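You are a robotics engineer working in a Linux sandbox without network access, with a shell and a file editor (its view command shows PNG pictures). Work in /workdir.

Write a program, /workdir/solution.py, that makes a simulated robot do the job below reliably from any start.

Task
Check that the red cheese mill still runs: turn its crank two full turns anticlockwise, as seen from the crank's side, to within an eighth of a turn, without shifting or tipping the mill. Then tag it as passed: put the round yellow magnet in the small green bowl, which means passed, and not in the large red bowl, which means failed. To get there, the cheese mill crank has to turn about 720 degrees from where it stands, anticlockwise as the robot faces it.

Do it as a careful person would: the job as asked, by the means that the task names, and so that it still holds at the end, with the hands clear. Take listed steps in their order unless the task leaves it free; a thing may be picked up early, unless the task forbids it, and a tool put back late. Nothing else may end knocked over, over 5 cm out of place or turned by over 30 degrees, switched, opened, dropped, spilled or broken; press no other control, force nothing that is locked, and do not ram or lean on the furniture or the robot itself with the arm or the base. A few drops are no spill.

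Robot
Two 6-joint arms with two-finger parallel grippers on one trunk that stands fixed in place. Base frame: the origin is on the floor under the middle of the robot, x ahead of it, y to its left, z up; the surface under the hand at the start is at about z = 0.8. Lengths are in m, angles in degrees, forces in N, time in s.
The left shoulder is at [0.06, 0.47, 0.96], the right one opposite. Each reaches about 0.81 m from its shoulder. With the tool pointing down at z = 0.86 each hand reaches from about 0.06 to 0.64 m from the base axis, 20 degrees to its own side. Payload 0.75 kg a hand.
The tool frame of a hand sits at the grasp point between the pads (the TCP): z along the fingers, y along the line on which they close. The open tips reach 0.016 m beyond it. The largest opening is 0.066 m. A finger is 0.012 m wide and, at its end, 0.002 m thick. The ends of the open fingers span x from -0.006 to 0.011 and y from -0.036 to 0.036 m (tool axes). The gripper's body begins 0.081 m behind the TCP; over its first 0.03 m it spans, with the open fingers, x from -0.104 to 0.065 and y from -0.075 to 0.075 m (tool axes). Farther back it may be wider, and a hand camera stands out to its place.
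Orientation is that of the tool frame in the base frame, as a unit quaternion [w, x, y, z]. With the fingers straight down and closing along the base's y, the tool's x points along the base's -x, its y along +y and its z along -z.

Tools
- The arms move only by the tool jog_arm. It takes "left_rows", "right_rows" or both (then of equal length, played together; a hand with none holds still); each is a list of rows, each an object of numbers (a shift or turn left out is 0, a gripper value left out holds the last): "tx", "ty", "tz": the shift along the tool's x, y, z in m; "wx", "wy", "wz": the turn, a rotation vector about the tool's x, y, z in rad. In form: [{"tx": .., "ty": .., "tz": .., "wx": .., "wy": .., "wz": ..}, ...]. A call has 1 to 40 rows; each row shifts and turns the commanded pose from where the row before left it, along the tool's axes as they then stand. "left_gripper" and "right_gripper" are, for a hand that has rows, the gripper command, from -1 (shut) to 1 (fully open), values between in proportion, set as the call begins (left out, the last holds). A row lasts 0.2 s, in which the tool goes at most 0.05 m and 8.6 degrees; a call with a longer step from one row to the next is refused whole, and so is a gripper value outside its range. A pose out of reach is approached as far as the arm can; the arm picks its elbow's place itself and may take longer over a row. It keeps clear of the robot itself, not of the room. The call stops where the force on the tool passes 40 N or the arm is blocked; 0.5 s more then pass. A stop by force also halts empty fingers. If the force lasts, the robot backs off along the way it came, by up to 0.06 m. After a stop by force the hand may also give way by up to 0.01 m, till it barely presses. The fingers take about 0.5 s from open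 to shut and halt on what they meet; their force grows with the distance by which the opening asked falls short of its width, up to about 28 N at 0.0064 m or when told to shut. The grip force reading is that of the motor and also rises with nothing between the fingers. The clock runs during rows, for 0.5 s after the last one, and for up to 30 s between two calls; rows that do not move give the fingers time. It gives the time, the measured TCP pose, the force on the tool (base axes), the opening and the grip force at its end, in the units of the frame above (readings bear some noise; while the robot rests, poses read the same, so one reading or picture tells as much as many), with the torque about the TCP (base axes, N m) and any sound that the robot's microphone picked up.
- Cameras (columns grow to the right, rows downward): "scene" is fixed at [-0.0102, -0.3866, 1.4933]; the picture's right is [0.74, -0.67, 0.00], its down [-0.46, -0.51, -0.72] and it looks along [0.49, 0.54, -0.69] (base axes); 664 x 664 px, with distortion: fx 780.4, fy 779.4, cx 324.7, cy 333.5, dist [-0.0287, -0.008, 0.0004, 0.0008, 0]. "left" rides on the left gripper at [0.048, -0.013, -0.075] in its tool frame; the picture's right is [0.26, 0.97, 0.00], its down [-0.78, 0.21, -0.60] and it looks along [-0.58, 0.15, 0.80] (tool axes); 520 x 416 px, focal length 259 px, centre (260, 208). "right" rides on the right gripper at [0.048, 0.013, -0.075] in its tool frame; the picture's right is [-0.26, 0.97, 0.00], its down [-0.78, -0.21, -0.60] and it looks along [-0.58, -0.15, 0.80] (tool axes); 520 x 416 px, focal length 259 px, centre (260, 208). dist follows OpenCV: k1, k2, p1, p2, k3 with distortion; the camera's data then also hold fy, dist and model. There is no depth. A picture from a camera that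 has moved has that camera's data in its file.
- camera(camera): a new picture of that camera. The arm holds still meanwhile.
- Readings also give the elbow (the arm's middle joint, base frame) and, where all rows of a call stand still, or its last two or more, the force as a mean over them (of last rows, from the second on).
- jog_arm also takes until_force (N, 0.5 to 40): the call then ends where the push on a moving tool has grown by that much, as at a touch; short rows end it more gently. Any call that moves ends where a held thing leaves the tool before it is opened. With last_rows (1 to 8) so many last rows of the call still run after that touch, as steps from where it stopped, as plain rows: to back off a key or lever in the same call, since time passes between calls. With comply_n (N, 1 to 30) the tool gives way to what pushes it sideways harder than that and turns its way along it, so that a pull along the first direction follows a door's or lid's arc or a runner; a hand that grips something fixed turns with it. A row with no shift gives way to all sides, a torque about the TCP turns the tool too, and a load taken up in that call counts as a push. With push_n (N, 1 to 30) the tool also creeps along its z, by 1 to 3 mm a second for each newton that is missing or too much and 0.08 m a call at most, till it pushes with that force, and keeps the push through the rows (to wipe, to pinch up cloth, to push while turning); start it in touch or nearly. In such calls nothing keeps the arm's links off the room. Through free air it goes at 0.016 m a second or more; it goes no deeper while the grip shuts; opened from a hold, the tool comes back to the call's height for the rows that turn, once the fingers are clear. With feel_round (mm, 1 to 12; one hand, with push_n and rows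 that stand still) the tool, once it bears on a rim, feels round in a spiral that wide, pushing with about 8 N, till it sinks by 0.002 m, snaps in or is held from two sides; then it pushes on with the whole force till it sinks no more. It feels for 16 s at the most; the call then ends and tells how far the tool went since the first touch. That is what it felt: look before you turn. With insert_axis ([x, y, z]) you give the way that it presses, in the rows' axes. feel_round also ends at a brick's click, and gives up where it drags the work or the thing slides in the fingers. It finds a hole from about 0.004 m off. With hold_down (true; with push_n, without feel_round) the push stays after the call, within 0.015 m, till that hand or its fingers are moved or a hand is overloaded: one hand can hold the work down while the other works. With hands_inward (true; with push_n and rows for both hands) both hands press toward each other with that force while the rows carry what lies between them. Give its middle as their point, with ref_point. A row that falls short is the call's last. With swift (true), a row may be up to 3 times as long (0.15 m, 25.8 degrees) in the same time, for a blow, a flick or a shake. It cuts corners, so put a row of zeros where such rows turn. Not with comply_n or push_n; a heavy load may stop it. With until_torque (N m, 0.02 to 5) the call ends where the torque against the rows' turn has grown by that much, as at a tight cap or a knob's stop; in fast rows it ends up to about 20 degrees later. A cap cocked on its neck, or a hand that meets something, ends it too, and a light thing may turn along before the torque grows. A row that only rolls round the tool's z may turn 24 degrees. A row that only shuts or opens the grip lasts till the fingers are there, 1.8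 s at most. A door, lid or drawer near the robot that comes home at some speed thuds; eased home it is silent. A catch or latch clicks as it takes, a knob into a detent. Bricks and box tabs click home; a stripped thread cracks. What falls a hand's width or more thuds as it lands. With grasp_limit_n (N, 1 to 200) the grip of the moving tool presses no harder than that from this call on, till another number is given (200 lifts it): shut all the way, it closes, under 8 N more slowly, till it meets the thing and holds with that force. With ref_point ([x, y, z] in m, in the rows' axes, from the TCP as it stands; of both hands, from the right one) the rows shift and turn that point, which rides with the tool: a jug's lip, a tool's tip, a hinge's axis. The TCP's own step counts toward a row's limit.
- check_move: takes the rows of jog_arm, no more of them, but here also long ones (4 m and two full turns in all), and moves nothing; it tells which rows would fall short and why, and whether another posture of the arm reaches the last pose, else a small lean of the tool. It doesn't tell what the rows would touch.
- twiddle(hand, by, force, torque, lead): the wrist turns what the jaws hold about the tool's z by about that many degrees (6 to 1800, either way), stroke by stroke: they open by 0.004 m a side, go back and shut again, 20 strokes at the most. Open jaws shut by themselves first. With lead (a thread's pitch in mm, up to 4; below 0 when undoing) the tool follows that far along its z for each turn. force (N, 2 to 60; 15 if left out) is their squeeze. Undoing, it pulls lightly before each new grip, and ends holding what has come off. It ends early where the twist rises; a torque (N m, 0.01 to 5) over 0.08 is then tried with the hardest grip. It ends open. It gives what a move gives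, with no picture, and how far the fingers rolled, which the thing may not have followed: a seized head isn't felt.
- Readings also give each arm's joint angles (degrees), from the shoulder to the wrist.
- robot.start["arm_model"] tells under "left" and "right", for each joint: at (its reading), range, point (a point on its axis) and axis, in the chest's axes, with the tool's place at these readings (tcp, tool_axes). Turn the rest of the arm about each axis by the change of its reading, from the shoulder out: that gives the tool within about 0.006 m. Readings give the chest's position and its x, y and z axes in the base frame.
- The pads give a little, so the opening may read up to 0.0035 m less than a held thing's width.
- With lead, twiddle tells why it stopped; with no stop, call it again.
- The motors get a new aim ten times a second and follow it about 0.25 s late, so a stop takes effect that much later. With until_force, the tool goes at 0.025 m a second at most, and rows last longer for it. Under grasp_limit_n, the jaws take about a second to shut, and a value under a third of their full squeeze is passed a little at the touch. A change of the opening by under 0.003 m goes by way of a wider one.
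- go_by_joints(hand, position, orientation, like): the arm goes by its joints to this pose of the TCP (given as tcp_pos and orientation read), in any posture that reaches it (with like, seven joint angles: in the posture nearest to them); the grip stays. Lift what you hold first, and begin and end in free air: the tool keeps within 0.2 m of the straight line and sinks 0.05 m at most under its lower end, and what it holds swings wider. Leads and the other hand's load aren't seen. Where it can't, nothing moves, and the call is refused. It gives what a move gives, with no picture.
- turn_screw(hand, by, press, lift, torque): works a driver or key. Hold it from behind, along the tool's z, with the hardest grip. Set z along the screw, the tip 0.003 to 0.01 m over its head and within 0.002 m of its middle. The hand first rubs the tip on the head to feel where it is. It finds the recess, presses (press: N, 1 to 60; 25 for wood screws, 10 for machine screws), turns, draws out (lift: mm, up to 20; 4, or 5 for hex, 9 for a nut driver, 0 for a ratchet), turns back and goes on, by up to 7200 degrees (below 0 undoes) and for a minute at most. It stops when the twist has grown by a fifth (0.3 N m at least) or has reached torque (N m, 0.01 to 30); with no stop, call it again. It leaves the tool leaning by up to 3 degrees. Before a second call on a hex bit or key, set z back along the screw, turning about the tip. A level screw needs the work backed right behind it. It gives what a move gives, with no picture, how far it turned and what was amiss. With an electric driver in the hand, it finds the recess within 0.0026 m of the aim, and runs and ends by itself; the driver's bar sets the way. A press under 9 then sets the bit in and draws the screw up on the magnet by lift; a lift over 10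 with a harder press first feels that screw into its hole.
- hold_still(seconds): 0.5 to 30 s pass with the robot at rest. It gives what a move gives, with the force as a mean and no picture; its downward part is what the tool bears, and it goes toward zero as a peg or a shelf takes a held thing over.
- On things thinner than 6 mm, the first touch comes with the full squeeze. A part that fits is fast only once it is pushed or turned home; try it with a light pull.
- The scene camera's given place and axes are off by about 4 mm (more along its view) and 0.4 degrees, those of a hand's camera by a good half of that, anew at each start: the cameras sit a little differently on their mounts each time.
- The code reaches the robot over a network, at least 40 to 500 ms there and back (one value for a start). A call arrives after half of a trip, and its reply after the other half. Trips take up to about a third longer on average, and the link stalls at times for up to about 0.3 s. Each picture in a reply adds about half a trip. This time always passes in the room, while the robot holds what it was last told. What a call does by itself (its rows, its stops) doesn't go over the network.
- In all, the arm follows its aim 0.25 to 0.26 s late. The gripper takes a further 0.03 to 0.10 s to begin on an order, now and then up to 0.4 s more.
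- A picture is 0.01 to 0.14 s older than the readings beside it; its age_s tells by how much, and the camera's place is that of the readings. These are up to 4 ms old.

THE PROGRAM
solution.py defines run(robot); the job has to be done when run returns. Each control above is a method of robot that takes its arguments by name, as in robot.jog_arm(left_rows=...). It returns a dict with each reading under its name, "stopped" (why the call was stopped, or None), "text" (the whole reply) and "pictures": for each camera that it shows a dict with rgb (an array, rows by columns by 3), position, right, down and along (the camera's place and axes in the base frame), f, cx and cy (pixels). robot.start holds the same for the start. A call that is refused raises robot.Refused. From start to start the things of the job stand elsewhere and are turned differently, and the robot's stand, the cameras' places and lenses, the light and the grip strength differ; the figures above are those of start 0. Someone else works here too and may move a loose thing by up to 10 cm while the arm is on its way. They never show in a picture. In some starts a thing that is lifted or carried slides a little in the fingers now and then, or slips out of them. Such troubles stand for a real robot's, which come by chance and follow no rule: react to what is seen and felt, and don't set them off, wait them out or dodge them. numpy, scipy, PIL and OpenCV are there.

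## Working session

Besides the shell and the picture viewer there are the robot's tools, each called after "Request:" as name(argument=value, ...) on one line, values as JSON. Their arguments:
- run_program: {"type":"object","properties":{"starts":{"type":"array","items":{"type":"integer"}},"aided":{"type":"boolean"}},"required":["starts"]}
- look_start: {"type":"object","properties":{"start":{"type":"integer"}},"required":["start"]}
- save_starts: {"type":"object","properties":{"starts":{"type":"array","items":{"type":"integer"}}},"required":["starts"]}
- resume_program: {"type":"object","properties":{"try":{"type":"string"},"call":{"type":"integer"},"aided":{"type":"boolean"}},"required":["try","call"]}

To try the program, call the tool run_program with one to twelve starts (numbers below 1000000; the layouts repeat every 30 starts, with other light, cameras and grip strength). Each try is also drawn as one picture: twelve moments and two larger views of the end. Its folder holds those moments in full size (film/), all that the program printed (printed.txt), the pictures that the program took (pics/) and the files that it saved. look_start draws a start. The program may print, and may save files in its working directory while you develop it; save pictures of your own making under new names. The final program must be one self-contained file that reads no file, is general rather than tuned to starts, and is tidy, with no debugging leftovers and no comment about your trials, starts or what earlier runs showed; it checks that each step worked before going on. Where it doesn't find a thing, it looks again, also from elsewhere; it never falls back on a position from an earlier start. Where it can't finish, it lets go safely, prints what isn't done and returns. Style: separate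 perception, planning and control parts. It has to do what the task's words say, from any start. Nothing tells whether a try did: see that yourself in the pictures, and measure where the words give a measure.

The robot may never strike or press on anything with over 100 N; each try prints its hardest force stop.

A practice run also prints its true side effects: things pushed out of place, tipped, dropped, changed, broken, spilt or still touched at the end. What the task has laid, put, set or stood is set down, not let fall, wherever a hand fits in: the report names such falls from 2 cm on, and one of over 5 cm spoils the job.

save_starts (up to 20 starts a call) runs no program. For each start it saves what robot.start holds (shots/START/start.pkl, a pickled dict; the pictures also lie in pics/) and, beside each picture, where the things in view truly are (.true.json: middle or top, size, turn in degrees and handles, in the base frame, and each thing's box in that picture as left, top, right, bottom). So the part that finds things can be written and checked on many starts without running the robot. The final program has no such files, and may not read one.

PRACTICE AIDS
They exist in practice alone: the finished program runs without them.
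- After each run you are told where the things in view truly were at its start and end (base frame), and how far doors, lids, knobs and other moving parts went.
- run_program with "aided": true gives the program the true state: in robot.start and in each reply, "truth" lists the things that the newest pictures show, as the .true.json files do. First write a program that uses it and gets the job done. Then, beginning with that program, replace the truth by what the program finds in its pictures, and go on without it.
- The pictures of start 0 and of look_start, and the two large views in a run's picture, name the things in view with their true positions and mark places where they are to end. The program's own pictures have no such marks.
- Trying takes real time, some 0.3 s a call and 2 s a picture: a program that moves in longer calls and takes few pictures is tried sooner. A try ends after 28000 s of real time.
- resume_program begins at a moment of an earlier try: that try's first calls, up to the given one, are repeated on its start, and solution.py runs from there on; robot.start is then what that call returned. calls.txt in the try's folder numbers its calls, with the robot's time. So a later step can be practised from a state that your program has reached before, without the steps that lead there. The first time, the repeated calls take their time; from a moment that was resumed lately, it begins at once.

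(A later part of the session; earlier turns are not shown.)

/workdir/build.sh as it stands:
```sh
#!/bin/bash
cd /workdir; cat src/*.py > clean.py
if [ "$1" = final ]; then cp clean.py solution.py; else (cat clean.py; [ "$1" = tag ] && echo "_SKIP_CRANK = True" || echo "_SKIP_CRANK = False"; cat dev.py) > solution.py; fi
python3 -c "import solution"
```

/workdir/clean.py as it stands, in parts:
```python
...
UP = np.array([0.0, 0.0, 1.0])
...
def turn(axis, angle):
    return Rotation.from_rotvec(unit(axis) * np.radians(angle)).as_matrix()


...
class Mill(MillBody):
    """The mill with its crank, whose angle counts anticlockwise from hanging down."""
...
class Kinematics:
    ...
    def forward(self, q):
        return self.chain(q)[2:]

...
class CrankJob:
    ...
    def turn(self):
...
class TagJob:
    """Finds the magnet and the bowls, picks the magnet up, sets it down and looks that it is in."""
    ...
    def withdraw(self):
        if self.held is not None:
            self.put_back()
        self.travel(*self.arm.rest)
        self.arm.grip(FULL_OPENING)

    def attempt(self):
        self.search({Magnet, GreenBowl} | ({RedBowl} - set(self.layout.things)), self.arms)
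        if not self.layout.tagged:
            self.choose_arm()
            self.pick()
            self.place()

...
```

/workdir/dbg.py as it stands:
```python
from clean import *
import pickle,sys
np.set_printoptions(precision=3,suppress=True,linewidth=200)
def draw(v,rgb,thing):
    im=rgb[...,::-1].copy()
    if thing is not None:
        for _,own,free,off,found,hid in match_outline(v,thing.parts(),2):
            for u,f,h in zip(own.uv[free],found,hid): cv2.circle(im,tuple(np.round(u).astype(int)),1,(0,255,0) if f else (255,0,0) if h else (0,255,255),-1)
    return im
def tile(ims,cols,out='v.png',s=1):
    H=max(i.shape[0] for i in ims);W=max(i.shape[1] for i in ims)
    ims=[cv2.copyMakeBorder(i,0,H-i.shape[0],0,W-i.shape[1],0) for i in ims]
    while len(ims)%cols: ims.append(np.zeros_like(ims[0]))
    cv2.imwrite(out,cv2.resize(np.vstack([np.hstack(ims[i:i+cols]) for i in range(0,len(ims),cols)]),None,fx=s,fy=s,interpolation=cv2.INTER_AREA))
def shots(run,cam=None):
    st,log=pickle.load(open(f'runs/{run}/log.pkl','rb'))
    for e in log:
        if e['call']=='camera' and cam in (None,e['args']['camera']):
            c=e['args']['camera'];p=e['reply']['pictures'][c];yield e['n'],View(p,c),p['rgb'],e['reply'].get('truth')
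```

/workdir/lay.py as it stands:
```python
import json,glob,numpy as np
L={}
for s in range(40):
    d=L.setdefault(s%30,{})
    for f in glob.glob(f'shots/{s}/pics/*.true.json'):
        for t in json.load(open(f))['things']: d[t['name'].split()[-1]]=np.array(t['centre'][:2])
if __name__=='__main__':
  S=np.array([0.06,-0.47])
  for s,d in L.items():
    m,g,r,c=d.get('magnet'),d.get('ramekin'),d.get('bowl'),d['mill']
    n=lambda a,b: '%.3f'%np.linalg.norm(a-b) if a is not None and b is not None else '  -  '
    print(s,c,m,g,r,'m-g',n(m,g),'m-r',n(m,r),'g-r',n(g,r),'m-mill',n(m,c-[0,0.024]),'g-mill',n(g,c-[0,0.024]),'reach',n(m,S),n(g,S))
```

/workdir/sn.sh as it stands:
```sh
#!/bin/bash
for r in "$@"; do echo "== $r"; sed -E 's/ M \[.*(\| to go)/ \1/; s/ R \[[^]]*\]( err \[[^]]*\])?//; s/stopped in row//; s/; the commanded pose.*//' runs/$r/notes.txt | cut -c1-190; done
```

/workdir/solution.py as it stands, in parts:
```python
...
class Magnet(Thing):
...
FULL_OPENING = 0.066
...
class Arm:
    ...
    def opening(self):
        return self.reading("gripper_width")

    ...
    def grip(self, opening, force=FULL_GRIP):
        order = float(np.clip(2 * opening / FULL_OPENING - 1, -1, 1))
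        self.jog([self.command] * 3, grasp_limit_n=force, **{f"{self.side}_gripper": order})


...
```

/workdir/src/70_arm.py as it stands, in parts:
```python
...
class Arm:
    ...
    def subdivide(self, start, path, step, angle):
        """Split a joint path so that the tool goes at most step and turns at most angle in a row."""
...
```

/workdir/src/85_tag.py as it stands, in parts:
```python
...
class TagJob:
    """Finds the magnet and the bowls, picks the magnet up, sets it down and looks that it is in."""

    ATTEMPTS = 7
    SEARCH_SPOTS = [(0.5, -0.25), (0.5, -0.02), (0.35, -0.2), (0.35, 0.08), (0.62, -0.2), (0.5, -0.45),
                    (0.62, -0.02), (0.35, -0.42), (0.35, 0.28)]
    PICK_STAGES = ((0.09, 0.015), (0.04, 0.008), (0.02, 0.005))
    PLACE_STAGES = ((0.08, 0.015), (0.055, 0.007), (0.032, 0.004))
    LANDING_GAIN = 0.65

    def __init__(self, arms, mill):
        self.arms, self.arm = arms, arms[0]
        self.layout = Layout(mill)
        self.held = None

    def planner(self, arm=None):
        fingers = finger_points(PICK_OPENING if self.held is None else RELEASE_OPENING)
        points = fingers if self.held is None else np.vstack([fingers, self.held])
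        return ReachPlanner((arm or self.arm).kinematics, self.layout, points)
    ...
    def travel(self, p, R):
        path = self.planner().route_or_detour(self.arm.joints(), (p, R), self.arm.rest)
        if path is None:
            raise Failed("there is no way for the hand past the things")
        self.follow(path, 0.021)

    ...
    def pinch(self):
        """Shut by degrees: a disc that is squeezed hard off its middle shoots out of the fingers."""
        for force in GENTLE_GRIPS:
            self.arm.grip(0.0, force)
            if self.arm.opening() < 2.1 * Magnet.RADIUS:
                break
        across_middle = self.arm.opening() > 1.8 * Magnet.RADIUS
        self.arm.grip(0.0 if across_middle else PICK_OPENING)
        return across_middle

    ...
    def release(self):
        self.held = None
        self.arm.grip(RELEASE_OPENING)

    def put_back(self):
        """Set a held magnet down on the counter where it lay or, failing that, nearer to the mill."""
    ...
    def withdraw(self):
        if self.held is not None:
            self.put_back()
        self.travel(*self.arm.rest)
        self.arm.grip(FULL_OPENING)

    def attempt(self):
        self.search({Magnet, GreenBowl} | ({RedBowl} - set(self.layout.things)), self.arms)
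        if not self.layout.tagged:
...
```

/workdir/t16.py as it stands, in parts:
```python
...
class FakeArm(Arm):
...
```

```bash
cd /workdir && for s in 94 215 218 220 82 98 77 42; do echo "== $s"; grep -E "MISS|grip 0.0 |FAILED|STOP|SOUND" runs/036_start$s/notes.txt | cut -c1-140 | head -40; done; ./sn.sh 036_start220 | cut -c1-170
```

```text
== 94
  #14 MISS along -4.9 across 0.0 seen z -0.7 lean 25
  #19 MISS along 0.7 across -1.1 seen z -0.9 lean 25
  #20 grip 0.0 6.0 -> 0.0294 [ 0.5115 -0.226   0.8208] [-7.4, -5.6, 6.9]
  #21 grip 0.0 200 -> 0.0284 [ 0.5115 -0.2257  0.8208] [-5.8, -4.4, 6.6]
== 215
  #23 MISS along -1.1 across 1.2 seen z -5.6 lean -0
  #24 grip 0.0 6.0 -> 0.0427 [ 0.4303 -0.1126  0.8156] [-1.4, -4.0, 12.3]
  #25 grip 0.0 10.0 -> 0.033 [ 0.4306 -0.1152  0.8155] [-9.4, -10.9, 11.1]
  #26 grip 0.0 15.0 -> 0.0287 [ 0.4312 -0.1136  0.8156] [-13.7, -16.2, 6.5]
  #27 grip 0.0 200 -> 0.0283 [ 0.4313 -0.1131  0.8156] [-6.0, -7.2, 8.6]
== 218
  #17 MISS along -1.8 across 0.2 seen z -5.7 lean -0
  #18 grip 0.0 6.0 -> 0.029 [ 0.3804 -0.3644  0.8161] [-7.5, -8.0, 8.3]
  #19 grip 0.0 200 -> 0.0284 [ 0.3804 -0.3635  0.8159] [-7.0, -6.3, 7.6]
== 220
  #14 MISS along 2.0 across 0.2 seen z 1.1 lean -0
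  #15 grip 0.0 6.0 -> 0.0361 [ 0.384  -0.2916  0.8163] [2.1, -4.9, 12.8]
  #16 grip 0.0 10.0 -> 0.0321 [ 0.3841 -0.2938  0.8164] [-0.8, -10.7, 13.4]
  #17 grip 0.0 15.0 -> 0.029 [ 0.3839 -0.2939  0.8164] [0.3, -7.6, 13.1]
  #18 grip 0.0 200 -> 0.0286 [ 0.3839 -0.2924  0.8164] [-1.5, -8.8, 11.5]
  STOP 20 stopped in row 10 (right hand): the held thing left the tool; the commanded pose is now the measured one
  FAILED the right arm was stopped: stopped in row 10 (right hand): the held thing left the tool; the commanded pose is now the measured one
  FAILED the magnet is not in the fingers
  #34 MISS along 2.0 across 0.2 seen z 0.5 lean -0
  #35 grip 0.0 6.0 -> 0.0392 [ 0.4109 -0.262   0.8167] [1.3, -4.9, 14.2]
  #36 grip 0.0 10.0 -> 0.0291 [ 0.4109 -0.2639  0.8164] [-6.9, -11.6, 9.6]
  #37 grip 0.0 200 -> 0.0283 [ 0.4105 -0.262   0.8165] [-5.4, -7.8, 9.1]
== 82
  #19 MISS along 0.4 across 0.5 seen z -1.3 lean -0
  #20 grip 0.0 6.0 -> 0.0431 [ 0.3807 -0.1513  0.8147] [-5.5, -8.0, 11.4]
  #21 grip 0.0 10.0 -> 0.034 [ 0.3807 -0.1517  0.8146] [-8.3, -12.7, 10.9]
  #22 grip 0.0 15.0 -> 0.0289 [ 0.3808 -0.1516  0.8146] [-1.8, -6.1, 13.4]
  #23 grip 0.0 200 -> 0.0288 [ 0.3809 -0.1516  0.8146] [-1.9, -7.5, 12.4]
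== 98
  #18 MISS along -0.1 across 0.6 seen z -5.1 lean -0
  #19 grip 0.0 6.0 -> 0.0295 [ 0.4674 -0.2435  0.8161] [0.8, -4.0, 9.0]
  #20 grip 0.0 200 -> 0.0282 [ 0.4675 -0.2434  0.8161] [-1.9, -5.3, 7.6]
== 77
  #13 MISS along -3.3 across -1.4 seen z -2.2 lean 20
  #14 grip 0.0 6.0 -> 0.0295 [0.4313 0.0166 0.8183] [-1.4, -0.2, 8.4]
  #15 grip 0.0 200 -> 0.0282 [0.4313 0.0167 0.8184] [-1.4, -0.7, 6.8]
== 42
  #17 MISS along 1.8 across -2.8 seen z -2.1 lean -30
  #18 grip 0.0 6.0 -> 0.029 [0.3902 0.1274 0.8126] [-4.3, 4.2, 6.4]
  #19 grip 0.0 200 -> 0.0285 [0.3902 0.1274 0.8126] [-7.2, 10.2, 6.0]
== 036_start220
#3 t=6 scene GreenBowl,Magnet,MillBody,RedBowl off [0. 0. 0.] w 0.0661 M [ 0.385 -0.273] err [1. 6.] G [ 0.572 -0.162] err [3. 4.] 
  reach R Magnet az -0 lean -0 merit -1 room 49 cost 0
  reach R GreenBowl az -180 lean -25 merit -23 room 23 cost 14
  no reach Magnet
  no reach GreenBowl
  #4 grip 0.054 200 -> 0.0542 [ 0.1964 -0.3325  1.1006] [4.6, 3.5, 0.2]
  reach R Magnet az -0 lean -0 merit -1 room 49 cost 0
#6 t=17 right Magnet,RedBowl off [ -5. -14.   2.] w 0.0542 | to go tool [  4. -13.  85.] dz -85 F [-12.1, -6.1, -0.3] z 0.9029 
#8 t=20 right Magnet off [ -4. -12.   2.] w 0.0542 | to go tool [-0.  2. 38.] dz -38 F [2.7, 2.3, 5.6] z 0.8559 
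#10 t=23 right Magnet off [ -3. -12.   2.] w 0.0542 | to go tool [-2.  1. 16.] dz -16 F [4.1, 2.5, 6.3] z 0.8337 
    #12 push [ 0.384  -0.285   0.8169] [1.5, 0.1, 7.7]
    #13 push [ 0.384  -0.285   0.8169] [1.6, -0.6, 7.6]
  #13 touch [ 0.384  -0.285   0.8169] [1.6, -0.6, 7.6] 
  #14 MISS along 2.0 across 0.2 seen z 1.1 lean -0
  #15 grip 0.0 6.0 -> 0.0361 [ 0.384  -0.2916  0.8163] [2.1, -4.9, 12.8]
  #16 grip 0.0 10.0 -> 0.0321 [ 0.3841 -0.2938  0.8164] [-0.8, -10.7, 13.4]
  #17 grip 0.0 15.0 -> 0.029 [ 0.3839 -0.2939  0.8164] [0.3, -7.6, 13.1]
  #18 grip 0.0 200 -> 0.0286 [ 0.3839 -0.2924  0.8164] [-1.5, -8.8, 11.5]
  reach R GreenBowl az -180 lean -30 merit -26 room 28 cost 20
  STOP 20  10 (right hand): the held thing left the tool
  FAILED the right arm was stopped:  10 (right hand): the held thing left the tool
  FAILED the magnet is not in the fingers
  #22 grip 0.066 200 -> 0.066 [ 0.1966 -0.3316  1.1023] [2.1, 2.4, 4.4]
#23 t=55 scene GreenBowl,Magnet,MillBody,RedBowl off [ -2. -12.   2.] w 0.066 M [ 0.412 -0.244] err [2. 5.] G [ 0.572 -0.162] err [3. 4.] 
  reach R Magnet az -0 lean -0 merit -1 room 59 cost 0
  reach R GreenBowl az -180 lean -25 merit -23 room 22 cost 14
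  no reach Magnet
  no reach GreenBowl
  #24 grip 0.054 200 -> 0.054 [ 0.1966 -0.3317  1.1021] [1.7, 2.3, -0.3]
  reach R Magnet az -0 lean -0 merit -1 room 59 cost 0
#26 t=65 right Magnet off [ -5. -13.   1.] w 0.054 | to go tool [ 1. -0. 89.] dz -89 F [-12.7, -6.6, -0.7] z 0.9058 
#28 t=68 right Magnet off [ -3. -12.   2.] w 0.054 | to go tool [-1.  2. 39.] dz -39 F [3.4, 0.7, 6.4] z 0.8571 
#30 t=71 right Magnet off [ -3. -12.   2.] w 0.054 | to go tool [-1.  1. 18.] dz -18 F [4.5, 1.6, 6.0] z 0.8359 
    #32 push [ 0.4105 -0.2554  0.8171] [2.0, -1.0, 6.2]
    #33 push [ 0.4104 -0.2554  0.8171] [2.6, 0.4, 8.6]
  #33 touch [ 0.4104 -0.2554  0.8171] [2.6, 0.4, 8.6] 
  #34 MISS along 2.0 across 0.2 seen z 0.5 lean -0
  #35 grip 0.0 6.0 -> 0.0392 [ 0.4109 -0.262   0.8167] [1.3, -4.9, 14.2]
  #36 grip 0.0 10.0 -> 0.0291 [ 0.4109 -0.2639  0.8164] [-6.9, -11.6, 9.6]
  #37 grip 0.0 200 -> 0.0283 [ 0.4105 -0.262   0.8165] [-5.4, -7.8, 9.1]
  reach R GreenBowl az -180 lean -30 merit -26 room 28 cost 20
#40 t=99 right GreenBowl off [  2. -16.  -3.] w 0.0283 | to go tool [ 3.  8. 87.] dz -74 F [-14.1, -9.7, -0.4] z 0.9069 
#42 t=102 right GreenBowl off [  1. -16.  -1.] w 0.0283 | to go tool [ 0. -0. 52.] dz -45 F [-14.3, -11.2, 1.7] z 0.88 
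#44 t=104 right GreenBowl off [  1. -16.   0.] w 0.0282 | to go tool [-0.  0. 29.] dz -25 F [-15.1, -9.7, 0.9] z 0.862 
  #46 grip 0.036 200 -> 0.0364 [ 0.5791 -0.1778  0.8365] [0.3, -0.6, 0.8]
#48 t=113 right GreenBowl,Magnet off [  1. -17.  -3.] w 0.0364 | to go tool [-1.  1. 81.] dz -70 F [14.6, 11.2, -4.3] z 0.9034 TAGGED
  #50 grip 0.066 200 -> 0.0659 [ 0.1958 -0.3311  1.1057] [1.5, 2.4, 4.7]
cpu 15.037894093
```

```bash
cd /workdir && cat t16.py && cat src/80_crank.py && cat src/50_kin.py | head -100
```

```text
from dbg import *
import lay,time
from multiprocessing import Pool
class FakeArm(Arm):
    def __init__(s,st,side):
        s.side=side;s.kinematics=Kinematics(st,side)
        s.rest=(np.array([0.2, 0.3 if side == "left" else -0.33, 1.1]), leaning(0, 0));s.q=s.kinematics.inverse(*s.rest,False);s.w=0.066;s.paths=[]
    def pose(s): return s.kinematics.forward(s.q)
    def joints(s): return s.q
    def follow(s,path,step=0): s.paths.append(path);s.q=path[-1]
    def touch_down(s): p,R=s.pose();s.move(p-0.006*UP,R)
    def grip(s,o,f=0): s.w=max(o,0.028)
    def opening(s): return s.w
def one(seed):
    rng=np.random.default_rng(seed);s=seed%30;d=dict(lay.L[s]);st=pickle.load(open(f'shots/{s}/start.pkl','rb'))
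    if 'magnet' not in d or 'ramekin' not in d: return None
    if 'bowl' not in d: d['bowl']=d['ramekin']+[0,-0.3]
    rad=dict(magnet=0.015,ramekin=0.045,bowl=0.085);which='magnet' if rng.random()<0.6 else 'ramekin'
    for _ in range(200):
        a=rng.uniform(0,7);c=d[which]+rng.uniform(0.05,0.1)*np.array([np.cos(a),np.sin(a)]);m=d['mill'];r=rad[which]
        ok=all(np.linalg.norm(c-d[k])>r+rad[k]+0.008 for k in rad if k!=which) and m[0]-0.24+r<c[0]<m[0]+0.145-r
        gap=np.linalg.norm(np.maximum(np.abs(c-(m+[-0.025,0]))-[0.085,0.08],0))
        if ok and gap>r+0.008: d[which]=c;break
    g=lambda k:np.append(d[k],0.8)
    job=TagJob([FakeArm(st,'right'),FakeArm(st,'left')],Mill(g('mill')+[0,0.006,0],turn(UP,0),0.))
    def look(camera,aim=None):
        for K,k in ((Magnet,'magnet'),(GreenBowl,'ramekin'),(RedBowl,'bowl')): job.layout.things[K]=K(g(k)+rng.normal(0,0.001,3),np.eye(3))
        return {Magnet,GreenBowl,RedBowl}
    job.look=look;job.grip_miss=lambda r:np.zeros(3);t=time.time();out='ok'
    try: job.attempt();job.withdraw()
    except Failed as f: out=str(f)
    sp=min(a.kinematics.spare(*a.kinematics.forward(q)) for a in job.arms for P in a.paths for q in P) if any(a.paths for a in job.arms) else 1
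    n=lambda a,b:round(float(np.linalg.norm(d[a]-d[b])),3)
    return seed,out,which,d[which].round(3),job.arm.side,dict(mg=n('magnet','ramekin'),mr=n('magnet','bowl'),mm=n('magnet','mill'),gr=n('ramekin','bowl'),gm=n('ramekin','mill')),d['mill'],round(sp*1000),round(time.time()-t,1)
if __name__=='__main__':
    a,b=int(sys.argv[1]),int(sys.argv[2]);R=[r for r in Pool(2).map(one,range(a,b) if len(sys.argv)==3 else map(int,sys.argv[1:])) if r]
    for r in R:
        if r[1]!='ok' or r[-2]<20: print(*r)
    print(np.percentile([r[-2] for r in R],[0,5,10,25,50]))
    print(len(R),sum(r[1]=='ok' for r in R),'max t',max(r[-1] for r in R),'mean',np.mean([r[-1] for r in R]))
# ======================================================================================
# Control: turning the crank
# ======================================================================================

class CrankJob:
    """Turns the crank in strokes, each as long as the wrist can roll, and looks after every step."""

    STEP = 30.0
    CLOSE_ENOUGH = 6.0
    ALLOWED_ERROR = 20.0
    MOST_STROKES = 10
    CLEAR = 0.065
    STAGING = (np.array([0.26, 0.15, 1.06]), leaning(0, 65))
    VIEWPOINTS = [(np.array([0.26, y, z]), leaning(azimuth, 65))
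                  for y, z, azimuth in ((0.15, 0.97, 0), (0.05, 0.97, -10), (0.25, 0.97, 5), (0.1, 1.03, 0))]

    def __init__(self, arm):
        self.arm = arm
        self.mill = self.first = None

    def turned(self):
        return 0.0 if self.first is None else self.mill.angle - self.first.angle

    def left_to_turn(self):
        return WANTED_TURN - self.turned()

    def planner(self):
        return CrankPlanner(self.arm.kinematics, self.mill, self.arm.joints())

    def go_to(self, pose):
        self.arm.follow([self.arm.kinematics.inverse(*pose, flipped=True)])

    def track(self, expected, within):
        """Look at the mill again. False if it or its crank does not show."""
        mill = find_mill(self.arm.look(self.arm.side), self.mill, expected, within)
        self.mill = mill or self.mill
        return mill is not None

    def watch(self, expected, within):
        if not self.track(expected, within):
            raise Failed("the crank is not where it should be")

    def survey(self):
        """Find the mill from well back, looking along the counter from several places."""
        for pose in self.VIEWPOINTS:
            self.go_to(pose)
            if self.track(0.0 if self.mill is None else self.mill.angle, 180):
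                return
        raise Failed("the mill's crank was not found")

    def engage(self):
        """Bring the open fingers round the knob by stages, each of them checked by a look."""
        for standoff, step, tolerance in ((self.CLEAR, 0.021, 0.02), (0.045, 0.008, 0.01), (0.0, 0.006, 0.014)):
            for _ in range(3):
                self.arm.follow(self.planner().fork_before_knob(standoff), step)
                self.watch(self.mill.angle, 60)
                miss = self.planner().miss(standoff)
                if miss < tolerance or (miss > 0.03 and standoff < self.CLEAR):
                    break
            if miss >= tolerance:
                raise Failed("the fingers do not line up with the knob")

    def stroke(self):
        roll_has_run_out = False
        while not roll_has_run_out and self.left_to_turn() > self.CLOSE_ENOUGH:
            planner = self.planner()
            if abs(planner.knob_astray()) > 0.0045 or planner.wrist_astray():
                self.arm.follow(planner.reseat(), 0.004)
                self.watch(self.mill.angle, 20)
            before = self.mill.angle
            path, angle, roll_has_run_out = self.planner().push(min(self.STEP, self.left_to_turn()))
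            self.arm.follow(path, 0.006)
            self.watch(angle, 20)
            if not roll_has_run_out and self.mill.angle - before < 0.3 * (angle - before):
                raise Failed("the crank does not follow the finger")

    def disengage(self):
        """Take the finger off the knob and draw back along the shaft."""
        planner = self.planner()
        ahead = (planner.p - self.mill.hub()) @ self.mill.axis()
        if ahead < 0.03:
            self.arm.move(planner.p + 0.008 * planner.R[:, 1], planner.R, 0.004)
        p, R = self.arm.pose()
        self.arm.move(p + max(self.CLEAR - ahead, 0.0) * self.mill.axis(), R, 0.008)

    def turn(self):
        trouble = "too many strokes"
        for _ in range(self.MOST_STROKES):
            try:
                self.engage()
                self.stroke()
            except Failed as failure:
                trouble = failure
            self.disengage()
            if not self.track(self.mill.angle, 180):
                self.survey()
            if self.left_to_turn() < -2 * self.ALLOWED_ERROR:
                raise Failed("the crank went too far")
            if self.left_to_turn() < self.ALLOWED_ERROR:
                return
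        raise Failed(trouble)

    def run(self):
        """The fingers can only point level at the mill with the wrist flipped."""
        self.arm.change_posture(*self.STAGING, flipped=True)
        try:
            self.survey()
            self.first = self.mill
            self.turn()
            self.survey()
        finally:
            self.go_to(self.STAGING)
            self.arm.change_posture(*self.arm.rest, flipped=False)
        shift = np.linalg.norm((self.mill.hub() - self.first.hub())[:2])
        if shift > 0.02:
            print(f"The mill stands {shift:.2f} m from where it was.")


# ======================================================================================
# Planning: kinematics
# ======================================================================================

JOINTS = [0, 1, 3, 4, 5, 6]


class Kinematics:
    """One arm in the base frame. Joints: waist, shoulder, elbow, forearm roll, pitch, roll."""

    def __init__(self, start, side):
        model = start["arm_model"][side]
        chest, origin = np.array(start["chest axes"]).T, np.array(start["chest position"])
        self.limits = np.array(model["range"])[JOINTS]
        self.points = np.array(model["point"])[JOINTS] @ chest.T + origin
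        self.axes = np.array([unit(chest @ model["axis"][j]) for j in JOINTS])
        self.tcp = chest @ model["tcp"] + origin
        self.tool = Rotation.from_matrix(chest @ np.array(model["tool_axes"]).T).as_matrix()
        self.points, self.axes, self.tcp, self.tool = self.chain(-np.array(model["at"])[JOINTS])
        self.shoulder, self.elbow, self.wrist = self.points[[1, 2, 4]]
        self.upper_arm = np.linalg.norm(self.elbow - self.shoulder)
        self.forearm = np.linalg.norm(self.wrist - self.elbow)
        self.wrist_in_tool = self.tool.T @ (self.wrist - self.tcp)

    def chain(self, q):
        """The joints' points and axes and the tool's pose at the joint angles q."""
        R, shift = np.eye(3), np.zeros(3)
        steps = Rotation.from_rotvec(self.axes * np.radians(q)[:, None]).as_matrix()
        points, axes = [], []
        for point, axis, step in zip(self.points, self.axes, steps):
            points.append(R @ point + shift)
            axes.append(R @ axis)
            shift = shift + R @ (point - step @ point)
            R = R @ step
        return np.array(points), np.array(axes), R @ self.tcp + shift, R @ self.tool

    def forward(self, q):
        return self.chain(q)[2:]

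    def wrist_of(self, p, R):
        return p + R @ self.wrist_in_tool

    def spare(self, p, R):
        """The arm's length that a pose leaves over. With little left, friction reads as a high force."""
        return self.upper_arm + self.forearm - np.linalg.norm(self.wrist_of(p, R) - self.shoulder)

    def inverse(self, p, R, flipped):
        """Joint angles with the wrist pitched down or (flipped) up; None if it is too far."""
        reach = self.wrist_of(p, R) - self.shoulder
        cosine = (reach @ reach - self.upper_arm ** 2 - self.forearm ** 2) / (2 * self.upper_arm * self.forearm)
        if abs(cosine) > 1:
            return None
        a, upper, fore = self.axes, self.elbow - self.shoulder, self.wrist - self.elbow
        waist = signed_angle(np.cross(a[1], UP), reach, a[0])
        elbow = np.degrees(np.arccos(cosine)) - signed_angle(upper, fore, a[2])
        shoulder = signed_angle(upper + turn(a[2], elbow) @ fore, turn(a[0], -waist) @ reach, a[1])
        rest = (turn(a[0], waist) @ turn(a[1], shoulder + elbow)).T @ R @ self.tool.T
        pitch = np.degrees(np.arccos(np.clip(a[5] @ rest @ a[5], -1, 1))) * (-1 if flipped else 1)
        twist = signed_angle(turn(a[4], pitch) @ a[5], rest @ a[5], a[3])
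        roll = signed_angle(a[4], (turn(a[3], twist) @ turn(a[4], pitch)).T @ rest @ a[4], a[5])
        return np.array([waist, shoulder, elbow, twist, pitch, roll])

    def allows(self, q, margin=3.0):
        return q is not None and bool(((q > self.limits[:, 0] + margin) & (q < self.limits[:, 1] - margin)).all())

    def line(self, q, p, R):
        """The joint path that takes the tool straight from q to a pose; None if there is none.

        A joint that would pass its limit by a few degrees stays at the limit.
        """
        p0, R0 = self.forward(q)
        spin = Rotation.from_matrix(R0.T @ R).as_rotvec()
        count = int(max(np.linalg.norm(p - p0) / 0.02, angle_between(R0, R) / 5)) + 1
        path = [q]
        for share in np.arange(1, count + 1) / count:
            R_now = R0 @ Rotation.from_rotvec(share * spin).as_matrix()
            q_now = self.inverse(p0 + share * (p - p0), R_now, q[4] < 0)
            if q_now is None:
                return None
            q_now = path[-1] + wrap(q_now - path[-1])
            if not self.allows(q_now, -8.0) or np.abs(q_now - path[-1]).max() > 45:
                return None
            path.append(np.clip(q_now, self.limits[:, 0] + 3, self.limits[:, 1] - 3))
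        return path[1:]


def leaning(azimuth, lean):
    """A tool that leans from straight down toward a compass direction, fingers side by side."""
    return turn(UP, azimuth) @ turn([0, 1, 0], -lean) @ np.diag([-1.0, 1.0, -1.0])
```

```bash
cd /workdir && cat > t26.py <<'E'
from t16 import *
def two(seed):
    rng=np.random.default_rng(seed);s=seed%30;d=dict(lay.L[s]);st=pickle.load(open(f'shots/{s}/start.pkl','rb'))
    if 'magnet' not in d or 'ramekin' not in d or 'bowl' not in d: return None
    rad=dict(magnet=0.015,ramekin=0.045,bowl=0.085);which='magnet' if rng.random()<0.6 else 'ramekin'
    if seed>=30:
      for _ in range(200):
        a=rng.uniform(0,7);c=d[which]+rng.uniform(0.05,0.1)*np.array([np.cos(a),np.sin(a)]);m=d['mill'];r=rad[which]
        ok=all(np.linalg.norm(c-d[k])>r+rad[k]+0.008 for k in rad if k!=which) and m[0]-0.24+r<c[0]<m[0]+0.145-r
        gap=np.linalg.norm(np.maximum(np.abs(c-(m+[-0.025,0]))-[0.085,0.08],0))
        if ok and gap>r+0.008: d[which]=c;break
    g=lambda k:np.append(d[k],0.8)
    job=TagJob([FakeArm(st,'right'),FakeArm(st,'left')],Mill(g('mill')+[0,0.006,0],turn(UP,0),0.))
    def look(camera,aim=None):
        for K,k in ((Magnet,'magnet'),(GreenBowl,'ramekin'),(RedBowl,'bowl')): job.layout.things[K]=K(g(k)+rng.normal(0,0.001,3),np.eye(3))
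        return {Magnet,GreenBowl,RedBowl}
    job.look=look;job.grip_miss=lambda r:np.zeros(3);out='ok'
    P=[]
    for a in job.arms:
        def follow(path,step=0,a=a):
            if job.held is not None: P.extend(a.kinematics.forward(q)[0] for q in a.subdivide(a.q,path,0.01,6))
            a.q=path[-1]
        a.follow=follow
    try: job.attempt();job.withdraw()
    except Failed as f: return seed,str(f)
    P=np.array(P)
    return seed,'ok',round(np.linalg.norm(P[:,:2]-d['bowl'],axis=1).min(),3),round(P[:,2].max(),3),round((P[:,0]-(d['mill'][0]-0.24)).min(),3),round(np.linalg.norm(np.diff(P,axis=0),axis=1).sum(),2), round(np.linalg.norm(d['magnet']-d['ramekin']),2)
if __name__=='__main__':
    R=[r for r in Pool(2).map(two,range(int(sys.argv[1]),int(sys.argv[2]))) if r]
    for r in R:
        if r[1]!='ok' or r[0]<30 or r[2]<0.1 or r[4]<0.03: print(*r)
    print(len(R))
E
time python3 t26.py 0 120
```

```text
0 ok 0.216 0.91 0.136 0.24 0.1
1 ok 0.196 0.952 0.086 0.39 0.17
2 ok 0.243 0.931 0.075 0.29 0.16
3 ok 0.175 0.923 0.168 0.28 0.17
4 ok 0.203 0.945 0.185 0.28 0.11
5 ok 0.287 0.921 0.064 0.26 0.15
6 ok 0.205 0.928 0.065 0.31 0.19
7 ok 0.241 0.906 0.039 0.35 0.26
8 ok 0.158 0.926 0.1 0.32 0.21
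9 ok 0.233 0.929 0.085 0.25 0.1
10 ok 0.213 0.908 0.067 0.31 0.22
11 ok 0.167 0.907 0.011 0.35 0.27
12 ok 0.213 0.934 0.07 0.28 0.15
13 ok 0.206 0.929 0.077 0.33 0.19
14 ok 0.161 0.913 0.12 0.28 0.19
15 ok 0.165 0.93 0.076 0.3 0.17
17 ok 0.213 0.918 0.154 0.26 0.16
18 ok 0.206 0.95 0.045 0.32 0.14
19 ok 0.191 0.906 0.103 0.32 0.24
21 ok 0.137 0.952 0.078 0.35 0.23
22 ok 0.16 0.929 0.134 0.26 0.14
23 ok 0.14 0.913 0.09 0.26 0.14
24 ok 0.186 0.949 0.038 0.35 0.15
25 ok 0.212 0.929 0.038 0.26 0.14
26 ok 0.167 0.93 0.165 0.27 0.11
27 ok 0.251 0.908 0.057 0.28 0.19
28 ok 0.194 0.929 0.089 0.28 0.14
29 ok 0.28 0.907 0.054 0.3 0.21
41 ok 0.156 0.934 0.012 0.4 0.28
101 ok 0.148 0.926 0.011 0.35 0.21
104 ok 0.075 0.955 0.121 0.39 0.22
112
real	3m44.505s
user	7m15.193s
sys	0m0.401s
```

```bash
cd /workdir && cat src/30_view.py src/40_find.py src/55_crankplan.py
```

```text
# ======================================================================================
# Perception: pictures and outline fitting
# ======================================================================================

def soft(x, low, high):
    return np.clip((x - low) / (high - low), 0, 1).astype(np.float32)


def sample(image, uv):
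    flat = uv.reshape(len(uv), -1, 2).astype(np.float32)
    return cv2.remap(image, flat, None, cv2.INTER_LINEAR).reshape(uv.shape[:-1])


class View:
    """One picture: its camera, and per colour how far each pixel is of it or clearly is not."""

    def __init__(self, picture, camera):
        self.on_hand = camera != "scene"
        self.origin = np.array(picture["position"], float)
        self.axes = np.array([picture["right"], picture["down"], picture["along"]], float)
        self.focal = np.array([picture["f"], picture.get("fy", picture["f"])])
        self.centre = np.array([picture["cx"], picture["cy"]])
        self.dist = np.array(picture.get("dist", np.zeros(5)), float)
        self.size = np.array(picture["rgb"].shape[1::-1])
        self.classify(picture["rgb"])

    def classify(self, rgb):
        """Black may be the robot in front of a thing, and yellow the magnet in front of the green bowl."""
        rgb = cv2.GaussianBlur(rgb[..., :3].astype(np.float32), (0, 0), 0.8)
        r, g, b = cv2.split(rgb)
        self.brightness = rgb.max(axis=2) / np.float32(np.percentile(rgb.max(axis=2), 80))
        greenness = (2 * g - r - b) / (r + g + b + 20)
        greenness -= np.clip(np.median(greenness[self.brightness > 0.5]), -0.06, 0.06)
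        warmth = (r - g) / (r + g + 12)
        lack_of_blue = np.log((g + 3) / (b + 3)) + 0.55 * np.minimum(self.brightness, 1.2)
        of_nearby_peak = (g - b) / np.maximum(cv2.dilate(g - b, np.ones((7, 7))), 1)
        self.inside = {
            "red": soft(-greenness, 0.10, 0.20) * soft(self.brightness, 0.12, 0.25),
            "yellow": soft(lack_of_blue, 1.3, 1.6) * soft(warmth, -0.02, 0.02) * soft(-warmth, -0.38, -0.3)
            * soft(of_nearby_peak, 0.4, 0.66),
            "green": soft(greenness, 0.08, 0.18) * soft(-warmth, 0.0, 0.12),
        }
        lit = np.maximum.reduce([soft(self.brightness, 0.2, 0.36), self.inside["red"], self.inside["green"]])
        self.outside = {colour: lit * (1 - share) for colour, share in self.inside.items()}
        shade = np.maximum(soft(self.brightness, 0.12, 0.22), soft((r - b) / (r + b + 8), 0.45, 0.6))
        for colour in ("yellow", "green"):
            self.outside[colour] = np.maximum(lit, shade) * (1 - self.inside[colour])
        magnet = cv2.dilate(self.inside["yellow"], np.ones((5, 5)))
        self.outside["green"] *= 1 - magnet
        self.cover = {"black": 1 - lit, "red": 1 - lit, "yellow": 1 - lit, "green": np.maximum(1 - lit, magnet)}

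    def project(self, points):
        """Pixels and depths of points."""
        local = (np.asarray(points) - self.origin) @ self.axes.T
        depth = local[..., 2]
        xy = local[..., :2] / np.maximum(depth, 1e-3)[..., None]
        if self.dist.any():
            k1, k2, p1, p2, k3 = self.dist
            x, y = np.clip(xy[..., 0], -1, 1), np.clip(xy[..., 1], -1, 1)
            r2 = x * x + y * y
            gain = r2 * (k1 + r2 * (k2 + r2 * k3))
            xy = xy + np.stack([x * gain + 2 * p1 * x * y + p2 * (r2 + 2 * x * x),
                                y * gain + 2 * p2 * x * y + p1 * (r2 + 2 * y * y)], axis=-1)
        return xy * self.focal + self.centre, depth

    def ray(self, uv):
        xy = (np.asarray(uv, float) - self.centre) / self.focal
        xy = xy / (1 + self.dist[0] * (xy @ xy))
        return unit(np.append(xy, 1.0) @ self.axes)

    def toward_height(self, point, z):
        """A seen point moved along its ray toward a known height; the steeper the ray, the farther."""
        ray = unit(point - self.origin)
        return point + ray * ray[2] * (z - point[2])

    def shows(self, uv, margin=0):
        return ((uv >= margin) & (uv <= self.size - 1 - margin)).all(axis=-1)

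    def at(self, image, points):
        return sample(image, self.project(points)[0])


class Silhouette:
    """The outline of one convex part in a view, sampled every few pixels."""

    def __init__(self, view, points, spacing=3.0):
        uv, depth = view.project(points)
        ahead = np.flatnonzero(depth > 0.01)
        if len(ahead) < 4:
            ahead = np.arange(len(points))
            uv = uv + 1e5
        order = ahead[cv2.convexHull(uv[ahead].astype(np.float32), returnPoints=False).ravel()]
        self.area = cv2.contourArea(uv[order].astype(np.float32))
        sides = np.roll(uv[order], -1, axis=0) - uv[order]
        lengths = np.linalg.norm(sides, axis=1) + 1e-9
        self.side_normals = np.column_stack([sides[:, 1], -sides[:, 0]]) / lengths[:, None]
        self.side_offsets = (uv[order] * self.side_normals).sum(axis=1)
        run = np.append(0, np.cumsum(np.minimum(lengths, 600)))
        at = np.arange(0, run[-1], spacing)
        side = np.searchsorted(run, at, side="right") - 1
        self.first, self.second = order[side], np.roll(order, -1)[side]
        self.share = ((at - run[side]) / np.diff(run)[side])[:, None]
        self.normals = self.side_normals[side]
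        self.uv = view.project(self.on(points))[0]

    def on(self, points):
        """The sampled places on the same part in another pose."""
        return points[self.first] * (1 - self.share) + points[self.second] * self.share

    def beyond(self, uv):
        """How many pixels these places lie outside the outline."""
        return (uv @ self.side_normals.T - self.side_offsets).max(axis=1)


def find_edges(view, colour, uv, normals, reach):
    """Along each normal: the offset of the colour's edge, if one was found, if it may be hidden."""
    band = 6
    steps = np.arange(-2 * reach - band, 2 * reach + band + 1) / 2
    line = uv[:, None] + steps[None, :, None] * normals[:, None]

    def either_side(image):
        total = np.cumsum(np.pad(sample(image, line), ((0, 0), (1, 0))), axis=1)
        means = (total[:, band:] - total[:, :-band]) / band
        return means[:, :-band - 1], means[:, band + 1:]

    if colour == "black":
        before, after = either_side(view.brightness)
        score = soft((after - before) / (after + before + 0.1), 0.05, 0.25) * soft(-before, -0.65, -0.45)
        score += 0.2 * (after - before)
    else:
        score = either_side(view.inside[colour])[0] * either_side(view.outside[colour])[1]
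    offsets = steps[band:-band]
    best = np.argmax(score - 0.25 * np.abs(offsets) / reach, axis=1)
    found = score[np.arange(len(best)), best] > 0.4
    hidden = sample(view.cover[colour], uv + 3 * normals) > 0.5
    return offsets[best], found, hidden & ~found


def match_outline(view, parts, reach):
    """For each part: its silhouette and the samples that no other part covers, with their edges."""
    silhouettes = [Silhouette(view, part.points) for part in parts]
    matches = []
    for index, (part, own) in enumerate(zip(parts, silhouettes)):
        free = view.shows(own.uv, 4)
        for other in silhouettes:
            if other is not own and not part.in_front:
                free &= other.beyond(own.uv) > 2
        free = np.flatnonzero(free)
        if len(free):
            edges = find_edges(view, part.colour, own.uv[free], own.normals[free], reach)
            matches.append((index, own, free) + edges)
    return matches


@dataclass(frozen=True)
class Fit:
    """A thing fitted to a view, with the counts of outline samples for and against it."""
    thing: Thing
    support: int
    against: int

    def agreement(self):
        return self.support / max(self.support + self.against, 1)


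def judge(view, thing):
    support = against = 0
    for *_, found, hidden in match_outline(view, thing.parts(), 2):
        support += int(found.sum())
        against += int((~found & ~hidden).sum())
    return Fit(thing, support, against)


def fit_outline(view, guess, spread, reaches, about):
    """Move the guess till its outline lies on the picture's edges.

    spread is how far the guess may be off: in shift (3), in turn (3) and in crank angle.
    """
    spread = np.asarray(spread, float)
    loose = np.flatnonzero(spread)
    nudges = np.diag(spread)[loose] * 0.01
    change = np.zeros(len(spread))
    for reach in reaches:
        parts = guess.moved(change, about).parts()
        nudged = [guess.moved(change + nudge, about).parts() for nudge in nudges]
        normal_matrix, gradient = np.eye(len(loose)), -change[loose] / spread[loose]
        for index, own, free, offsets, found, _ in match_outline(view, parts, reach):
            used, offsets = free[found], offsets[found]
            shifted = view.project([own.on(other[index].points)[used] for other in nudged])[0]
            slopes = ((shifted - own.uv[used]) * own.normals[used]).sum(axis=2).T / 0.01
            weights = min(0.2, 2.0 / reach ** 1.5) / (1 + (offsets / (0.5 * reach)) ** 2) ** 2
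            normal_matrix += slopes.T @ (slopes * weights[:, None])
            gradient += slopes.T @ (weights * offsets)
        change[loose] += np.linalg.solve(normal_matrix, gradient) * spread[loose]
    return judge(view, guess.moved(change, about))


# ======================================================================================
# Perception: finding the mill
# ======================================================================================

WIDE_SEARCH = (40, 30, 22, 16, 12, 8, 6, 4, 3, 3)
FINE_SEARCH = (8, 6, 4, 3, 3)


def fit_mill(view, guess, shift, tilt, yaw, crank=0.0, reaches=WIDE_SEARCH):
    """A hand camera's own errors turn the whole scene about the wrist, which lies behind it."""
    about = view.origin - 0.1 * view.axes[2] if view.on_hand else guess.p
    tilt = tilt if view.on_hand else 0.4
    return fit_outline(view, guess, [shift] * 3 + [tilt, tilt, yaw, crank], reaches, about)


def mill_guesses(view, count=4):
    """The places on the counter at which the mill's middle lines best cover red."""
    core = np.array([[0, -0.03, z] for z in np.arange(0.025, 0.13, 0.015)]
                    + [[0, y, MillBody.SHAFT_Z] for y in np.arange(-0.035, 0.06, 0.015)]
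                    + [[0, 0.015, z] for z in np.arange(0.18, 0.24, 0.015)])
    xs, ys = np.meshgrid(np.arange(0.3, 0.85, 0.01), np.arange(-0.5, 0.6, 0.01))
    places = np.column_stack([xs.ravel(), ys.ravel(), np.full(xs.size, COUNTER_Z)])
    evidence = cv2.GaussianBlur(view.inside["red"] - 0.5 * view.outside["red"], (0, 0), 3)
    scored = []
    for lift in (-0.02, 0.0, 0.02) if view.on_hand else (0.0,):
        score = sample(evidence, view.project(places[:, None] + core + lift * UP)[0]).mean(axis=1)
        for _ in range(count):
            best = np.argmax(score)
            if score[best] > 0.2:
                scored.append((score[best], places[best] + lift * UP))
            score[np.linalg.norm(places - places[best], axis=1) < 0.05] = -1
    scored.sort(key=lambda pair: -pair[0])
    return [MillBody(place, turn(UP, yaw)) for _, place in scored[:2 * count] for yaw in (0, -25, 25)]


def mill_body_at(view, guess, shift=0.015, yaw=3.0):
    """The mill's body if it shows, upright, near the guess; else None."""
    fit = fit_mill(view, MillBody(guess.p, guess.R), shift, 3.0, yaw)
    upright = fit.thing.R[2, 2] > np.cos(np.radians(15))
    return fit.thing if upright and fit.support >= 80 and fit.agreement() >= 0.7 else None


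def find_mill_body(view, guess=None):
    """The mill's body, tried at the guess first and then anywhere on the counter; or None."""
    body = None if guess is None else mill_body_at(view, guess)
    for other in mill_guesses(view) if body is None else []:
        body = body or mill_body_at(view, other, 0.03, 12.0)
    return body


def crank_score(view, mill, angle):
    """How well the black knob and the steel rod show at this angle; about 1.5 at best."""
    knob = Silhouette(view, mill.knob_points(angle))
    if view.shows(knob.uv, 4).mean() < 0.6:
        return -1.0
    offsets, found, _ = find_edges(view, "black", knob.uv, knob.normals, 4)
    cap = mill.knob(angle) + ring(0, [-0.018, 0, 0], 0.005, 12) @ mill.R.T
    cap_is_light = soft(np.median(view.at(view.brightness, cap)), 0.35, 0.7)
    rod, across = mill.rod_points(angle), 0.008 * mill.radial(angle + 90)
    one_side, middle, other_side = (view.at(view.inside["red"], rod + side * across) for side in (-1, 0, 1))
    rod_shows = ((one_side + other_side) / 2 - middle).mean()
    return (found * (1 - np.abs(offsets) / 8)).mean() - cap_is_light + 0.5 * rod_shows


def find_mill(view, guess, expected, within):
    """The mill with its crank, whose angle is sought around the expected one; or None."""
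    body = find_mill_body(view, guess)
    if body is None:
        return None
    mill = Mill(body.p, body.R, expected)
    angle = max(expected + np.arange(-within, within, 2.0), key=lambda a: crank_score(view, mill, a))
    mill = fit_mill(view, replace(mill, angle=angle), 0.005, 1.5, 1.5, 5.0, FINE_SEARCH).thing
    return mill if crank_score(view, mill, mill.angle) > 0.6 else None


# ======================================================================================
# Planning: the crank
# ======================================================================================

ROLL_LIMIT = 171.0
MIDDLE_ROLL = -25.0
FORK_MIDDLE, OFF_FINGER, ON_FINGER = 0.0, 0.011, 0.021


def knob_place(angle, side):
    """Where the knob is to lie in the tool frame, side being its place between the fingers.

    The finger slides a little outward while the knob rises and inward after it has passed the top,
    so that the friction between them steadies the mill instead of twisting it.
    """
    return np.array([0.005 * np.cos(np.radians(angle + 15)), side, 0.0])


class CrankPlanner:
    """Leads the open fingers round the crank's circle, by the wrist's joints alone if it can."""

    def __init__(self, kinematics, mill, q):
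        self.kinematics, self.mill, self.roll = kinematics, mill, q[5]
        self.p, self.R = kinematics.forward(q)
        self.wrist = kinematics.wrist_of(self.p, self.R)

    def knob_in_hand(self, standoff=0.0):
        return self.R.T @ (self.mill.knob(self.mill.angle) + standoff * self.mill.axis() - self.p)

    def miss(self, standoff):
        """How far the fork is from standing so far before the knob."""
        return np.linalg.norm(self.knob_in_hand(standoff) - knob_place(self.mill.angle, FORK_MIDDLE))

    def wrist_on_shaft(self, standoff=0.0):
        length = np.linalg.norm([0, ON_FINGER, 0] - self.kinematics.wrist_in_tool)
        return self.mill.hub() + self.mill.axis() * (np.sqrt(length ** 2 - Mill.CRANK_RADIUS ** 2) + standoff)

    def wrist_astray(self):
        miss = self.mill.R.T @ (self.wrist - self.wrist_on_shaft())
        return abs(miss[0]) > 0.007 or np.linalg.norm(miss[1:]) > 0.022

    def knob_astray(self):
        """How far the knob lies outward of its place on the finger."""
        return self.knob_in_hand()[0] - knob_place(self.mill.angle, ON_FINGER)[0]

    def joints(self, angle, in_hand, wrist, near_roll, standoff=0.0):
        """Joint angles that have the knob at in_hand, and the roll that would set the finger square.

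        Where a joint's limit is in the way, the roll stops at it or the wrist yields toward the knob.
        """
        kinematics, mill = self.kinematics, self.mill
        own = frame(in_hand - kinematics.wrist_in_tool, [1, 0, 0])
        knob = mill.knob(angle) + standoff * mill.axis()
        for give in np.arange(0.0, 0.061, 0.005):
            place, lead, square = wrist + give * mill.radial(angle), 0.0, None
            for _ in range(2):
                R = frame(knob - place, mill.radial(angle + lead)) @ own.T
                q = kinematics.inverse(place - R @ kinematics.wrist_in_tool, R, flipped=True)
                if q is None:
                    raise Failed("the crank is out of reach")
                roll = near_roll + wrap(q[5] - near_roll)
                square = roll if square is None else square
                q[5] = np.clip(roll, -ROLL_LIMIT, ROLL_LIMIT)
                lead = q[5] - roll
            if kinematics.allows(q):
                return q, square
        raise Failed("the crank is out of reach")

    def fork_before_knob(self, standoff):
        """With the roll that leaves room for a stroke."""
        in_hand = knob_place(self.mill.angle, FORK_MIDDLE)
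        return [self.joints(self.mill.angle, in_hand, self.wrist_on_shaft(standoff), MIDDLE_ROLL, standoff)[0]]

    def let_go(self):
        """Take the finger off the knob."""
        x, y, z = self.knob_in_hand()
        return [self.joints(self.mill.angle, np.array([x, min(y, OFF_FINGER), z]), self.wrist, self.roll)[0]]

    def reseat(self):
        """Put the finger right while it is off the knob, so that it does not drag the mill."""
        wrist = self.wrist_on_shaft() if self.wrist_astray() else self.wrist
        in_hand = knob_place(self.mill.angle, OFF_FINGER)
        return self.let_go() + [self.joints(self.mill.angle, in_hand, wrist, self.roll)[0]]

    def push(self, step):
        """The path that pushes the knob on, the angle that it reaches, and if the roll has run out."""
        path, roll, astray = [], self.roll, np.array([self.knob_astray(), 0, 0])
        for share in np.linspace(0, 1, 7)[1:]:
            angle = self.mill.angle + share * step
            q, roll = self.joints(angle, knob_place(angle, ON_FINGER) + (1 - share) * astray, self.wrist, roll)
            path.append(q)
            if roll > ROLL_LIMIT:
                break
        return path, angle, roll > ROLL_LIMIT
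```

```bash
cd /workdir && ./build.sh final && awk 'length>120{print FILENAME": "FNR": "length}' solution.py; python3 -m pyflakes solution.py 2>&1 | head; python3 - <<'E'
import ast,re
src=open('/workdir/solution.py').read();t=ast.parse(src)
names=set()
for n in ast.walk(t):
    if isinstance(n,(ast.FunctionDef,ast.ClassDef)): names.add(n.name)
    if isinstance(n,ast.Assign):
        for x in n.targets:
            for y in ast.walk(x):
                if isinstance(y,ast.Name) and y.id.isupper(): names.add(y.id)
for n in sorted(names):
    if len(re.findall(r'\b'+n+r'\b',src))<2: print('unused',n)
E
grep -nE "open\(|pickle|truth|start [0-9]|trial|debug" solution.py; wc solution.py
```

```text
python3.13: No module named pyflakes
unused __getitem__
 1418  7382 63971 solution.py
```

```bash
cd /workdir && python3 - <<'E'
p='src/85_tag.py'; s=open(p).read()
s=s.replace("""            self.put_back()
        self.travel(*self.arm.rest)
        self.arm.grip(FULL_OPENING)
""","""            self.put_back()
        elif self.arm.opening() < self.SHUT_ON_MAGNET:
            self.release()
        self.travel(*self.arm.rest)
        self.arm.grip(FULL_OPENING)
""")
s=s.replace("if self.arm.opening() < 2.1 * Magnet.RADIUS:","if self.arm.opening() < self.SHUT_ON_MAGNET:")
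s=s.replace("    LANDING_GAIN = 0.65\n","    LANDING_GAIN = 0.65\n    SHUT_ON_MAGNET = 2.1 * Magnet.RADIUS\n")
open(p,'w').write(s)
E
./build.sh final && cp solution.py final_v2.py && cp -r src src_bak37 && md5sum solution.py
```

```text
6db4f7fdb47ac02923673992d01903f1  solution.py
```

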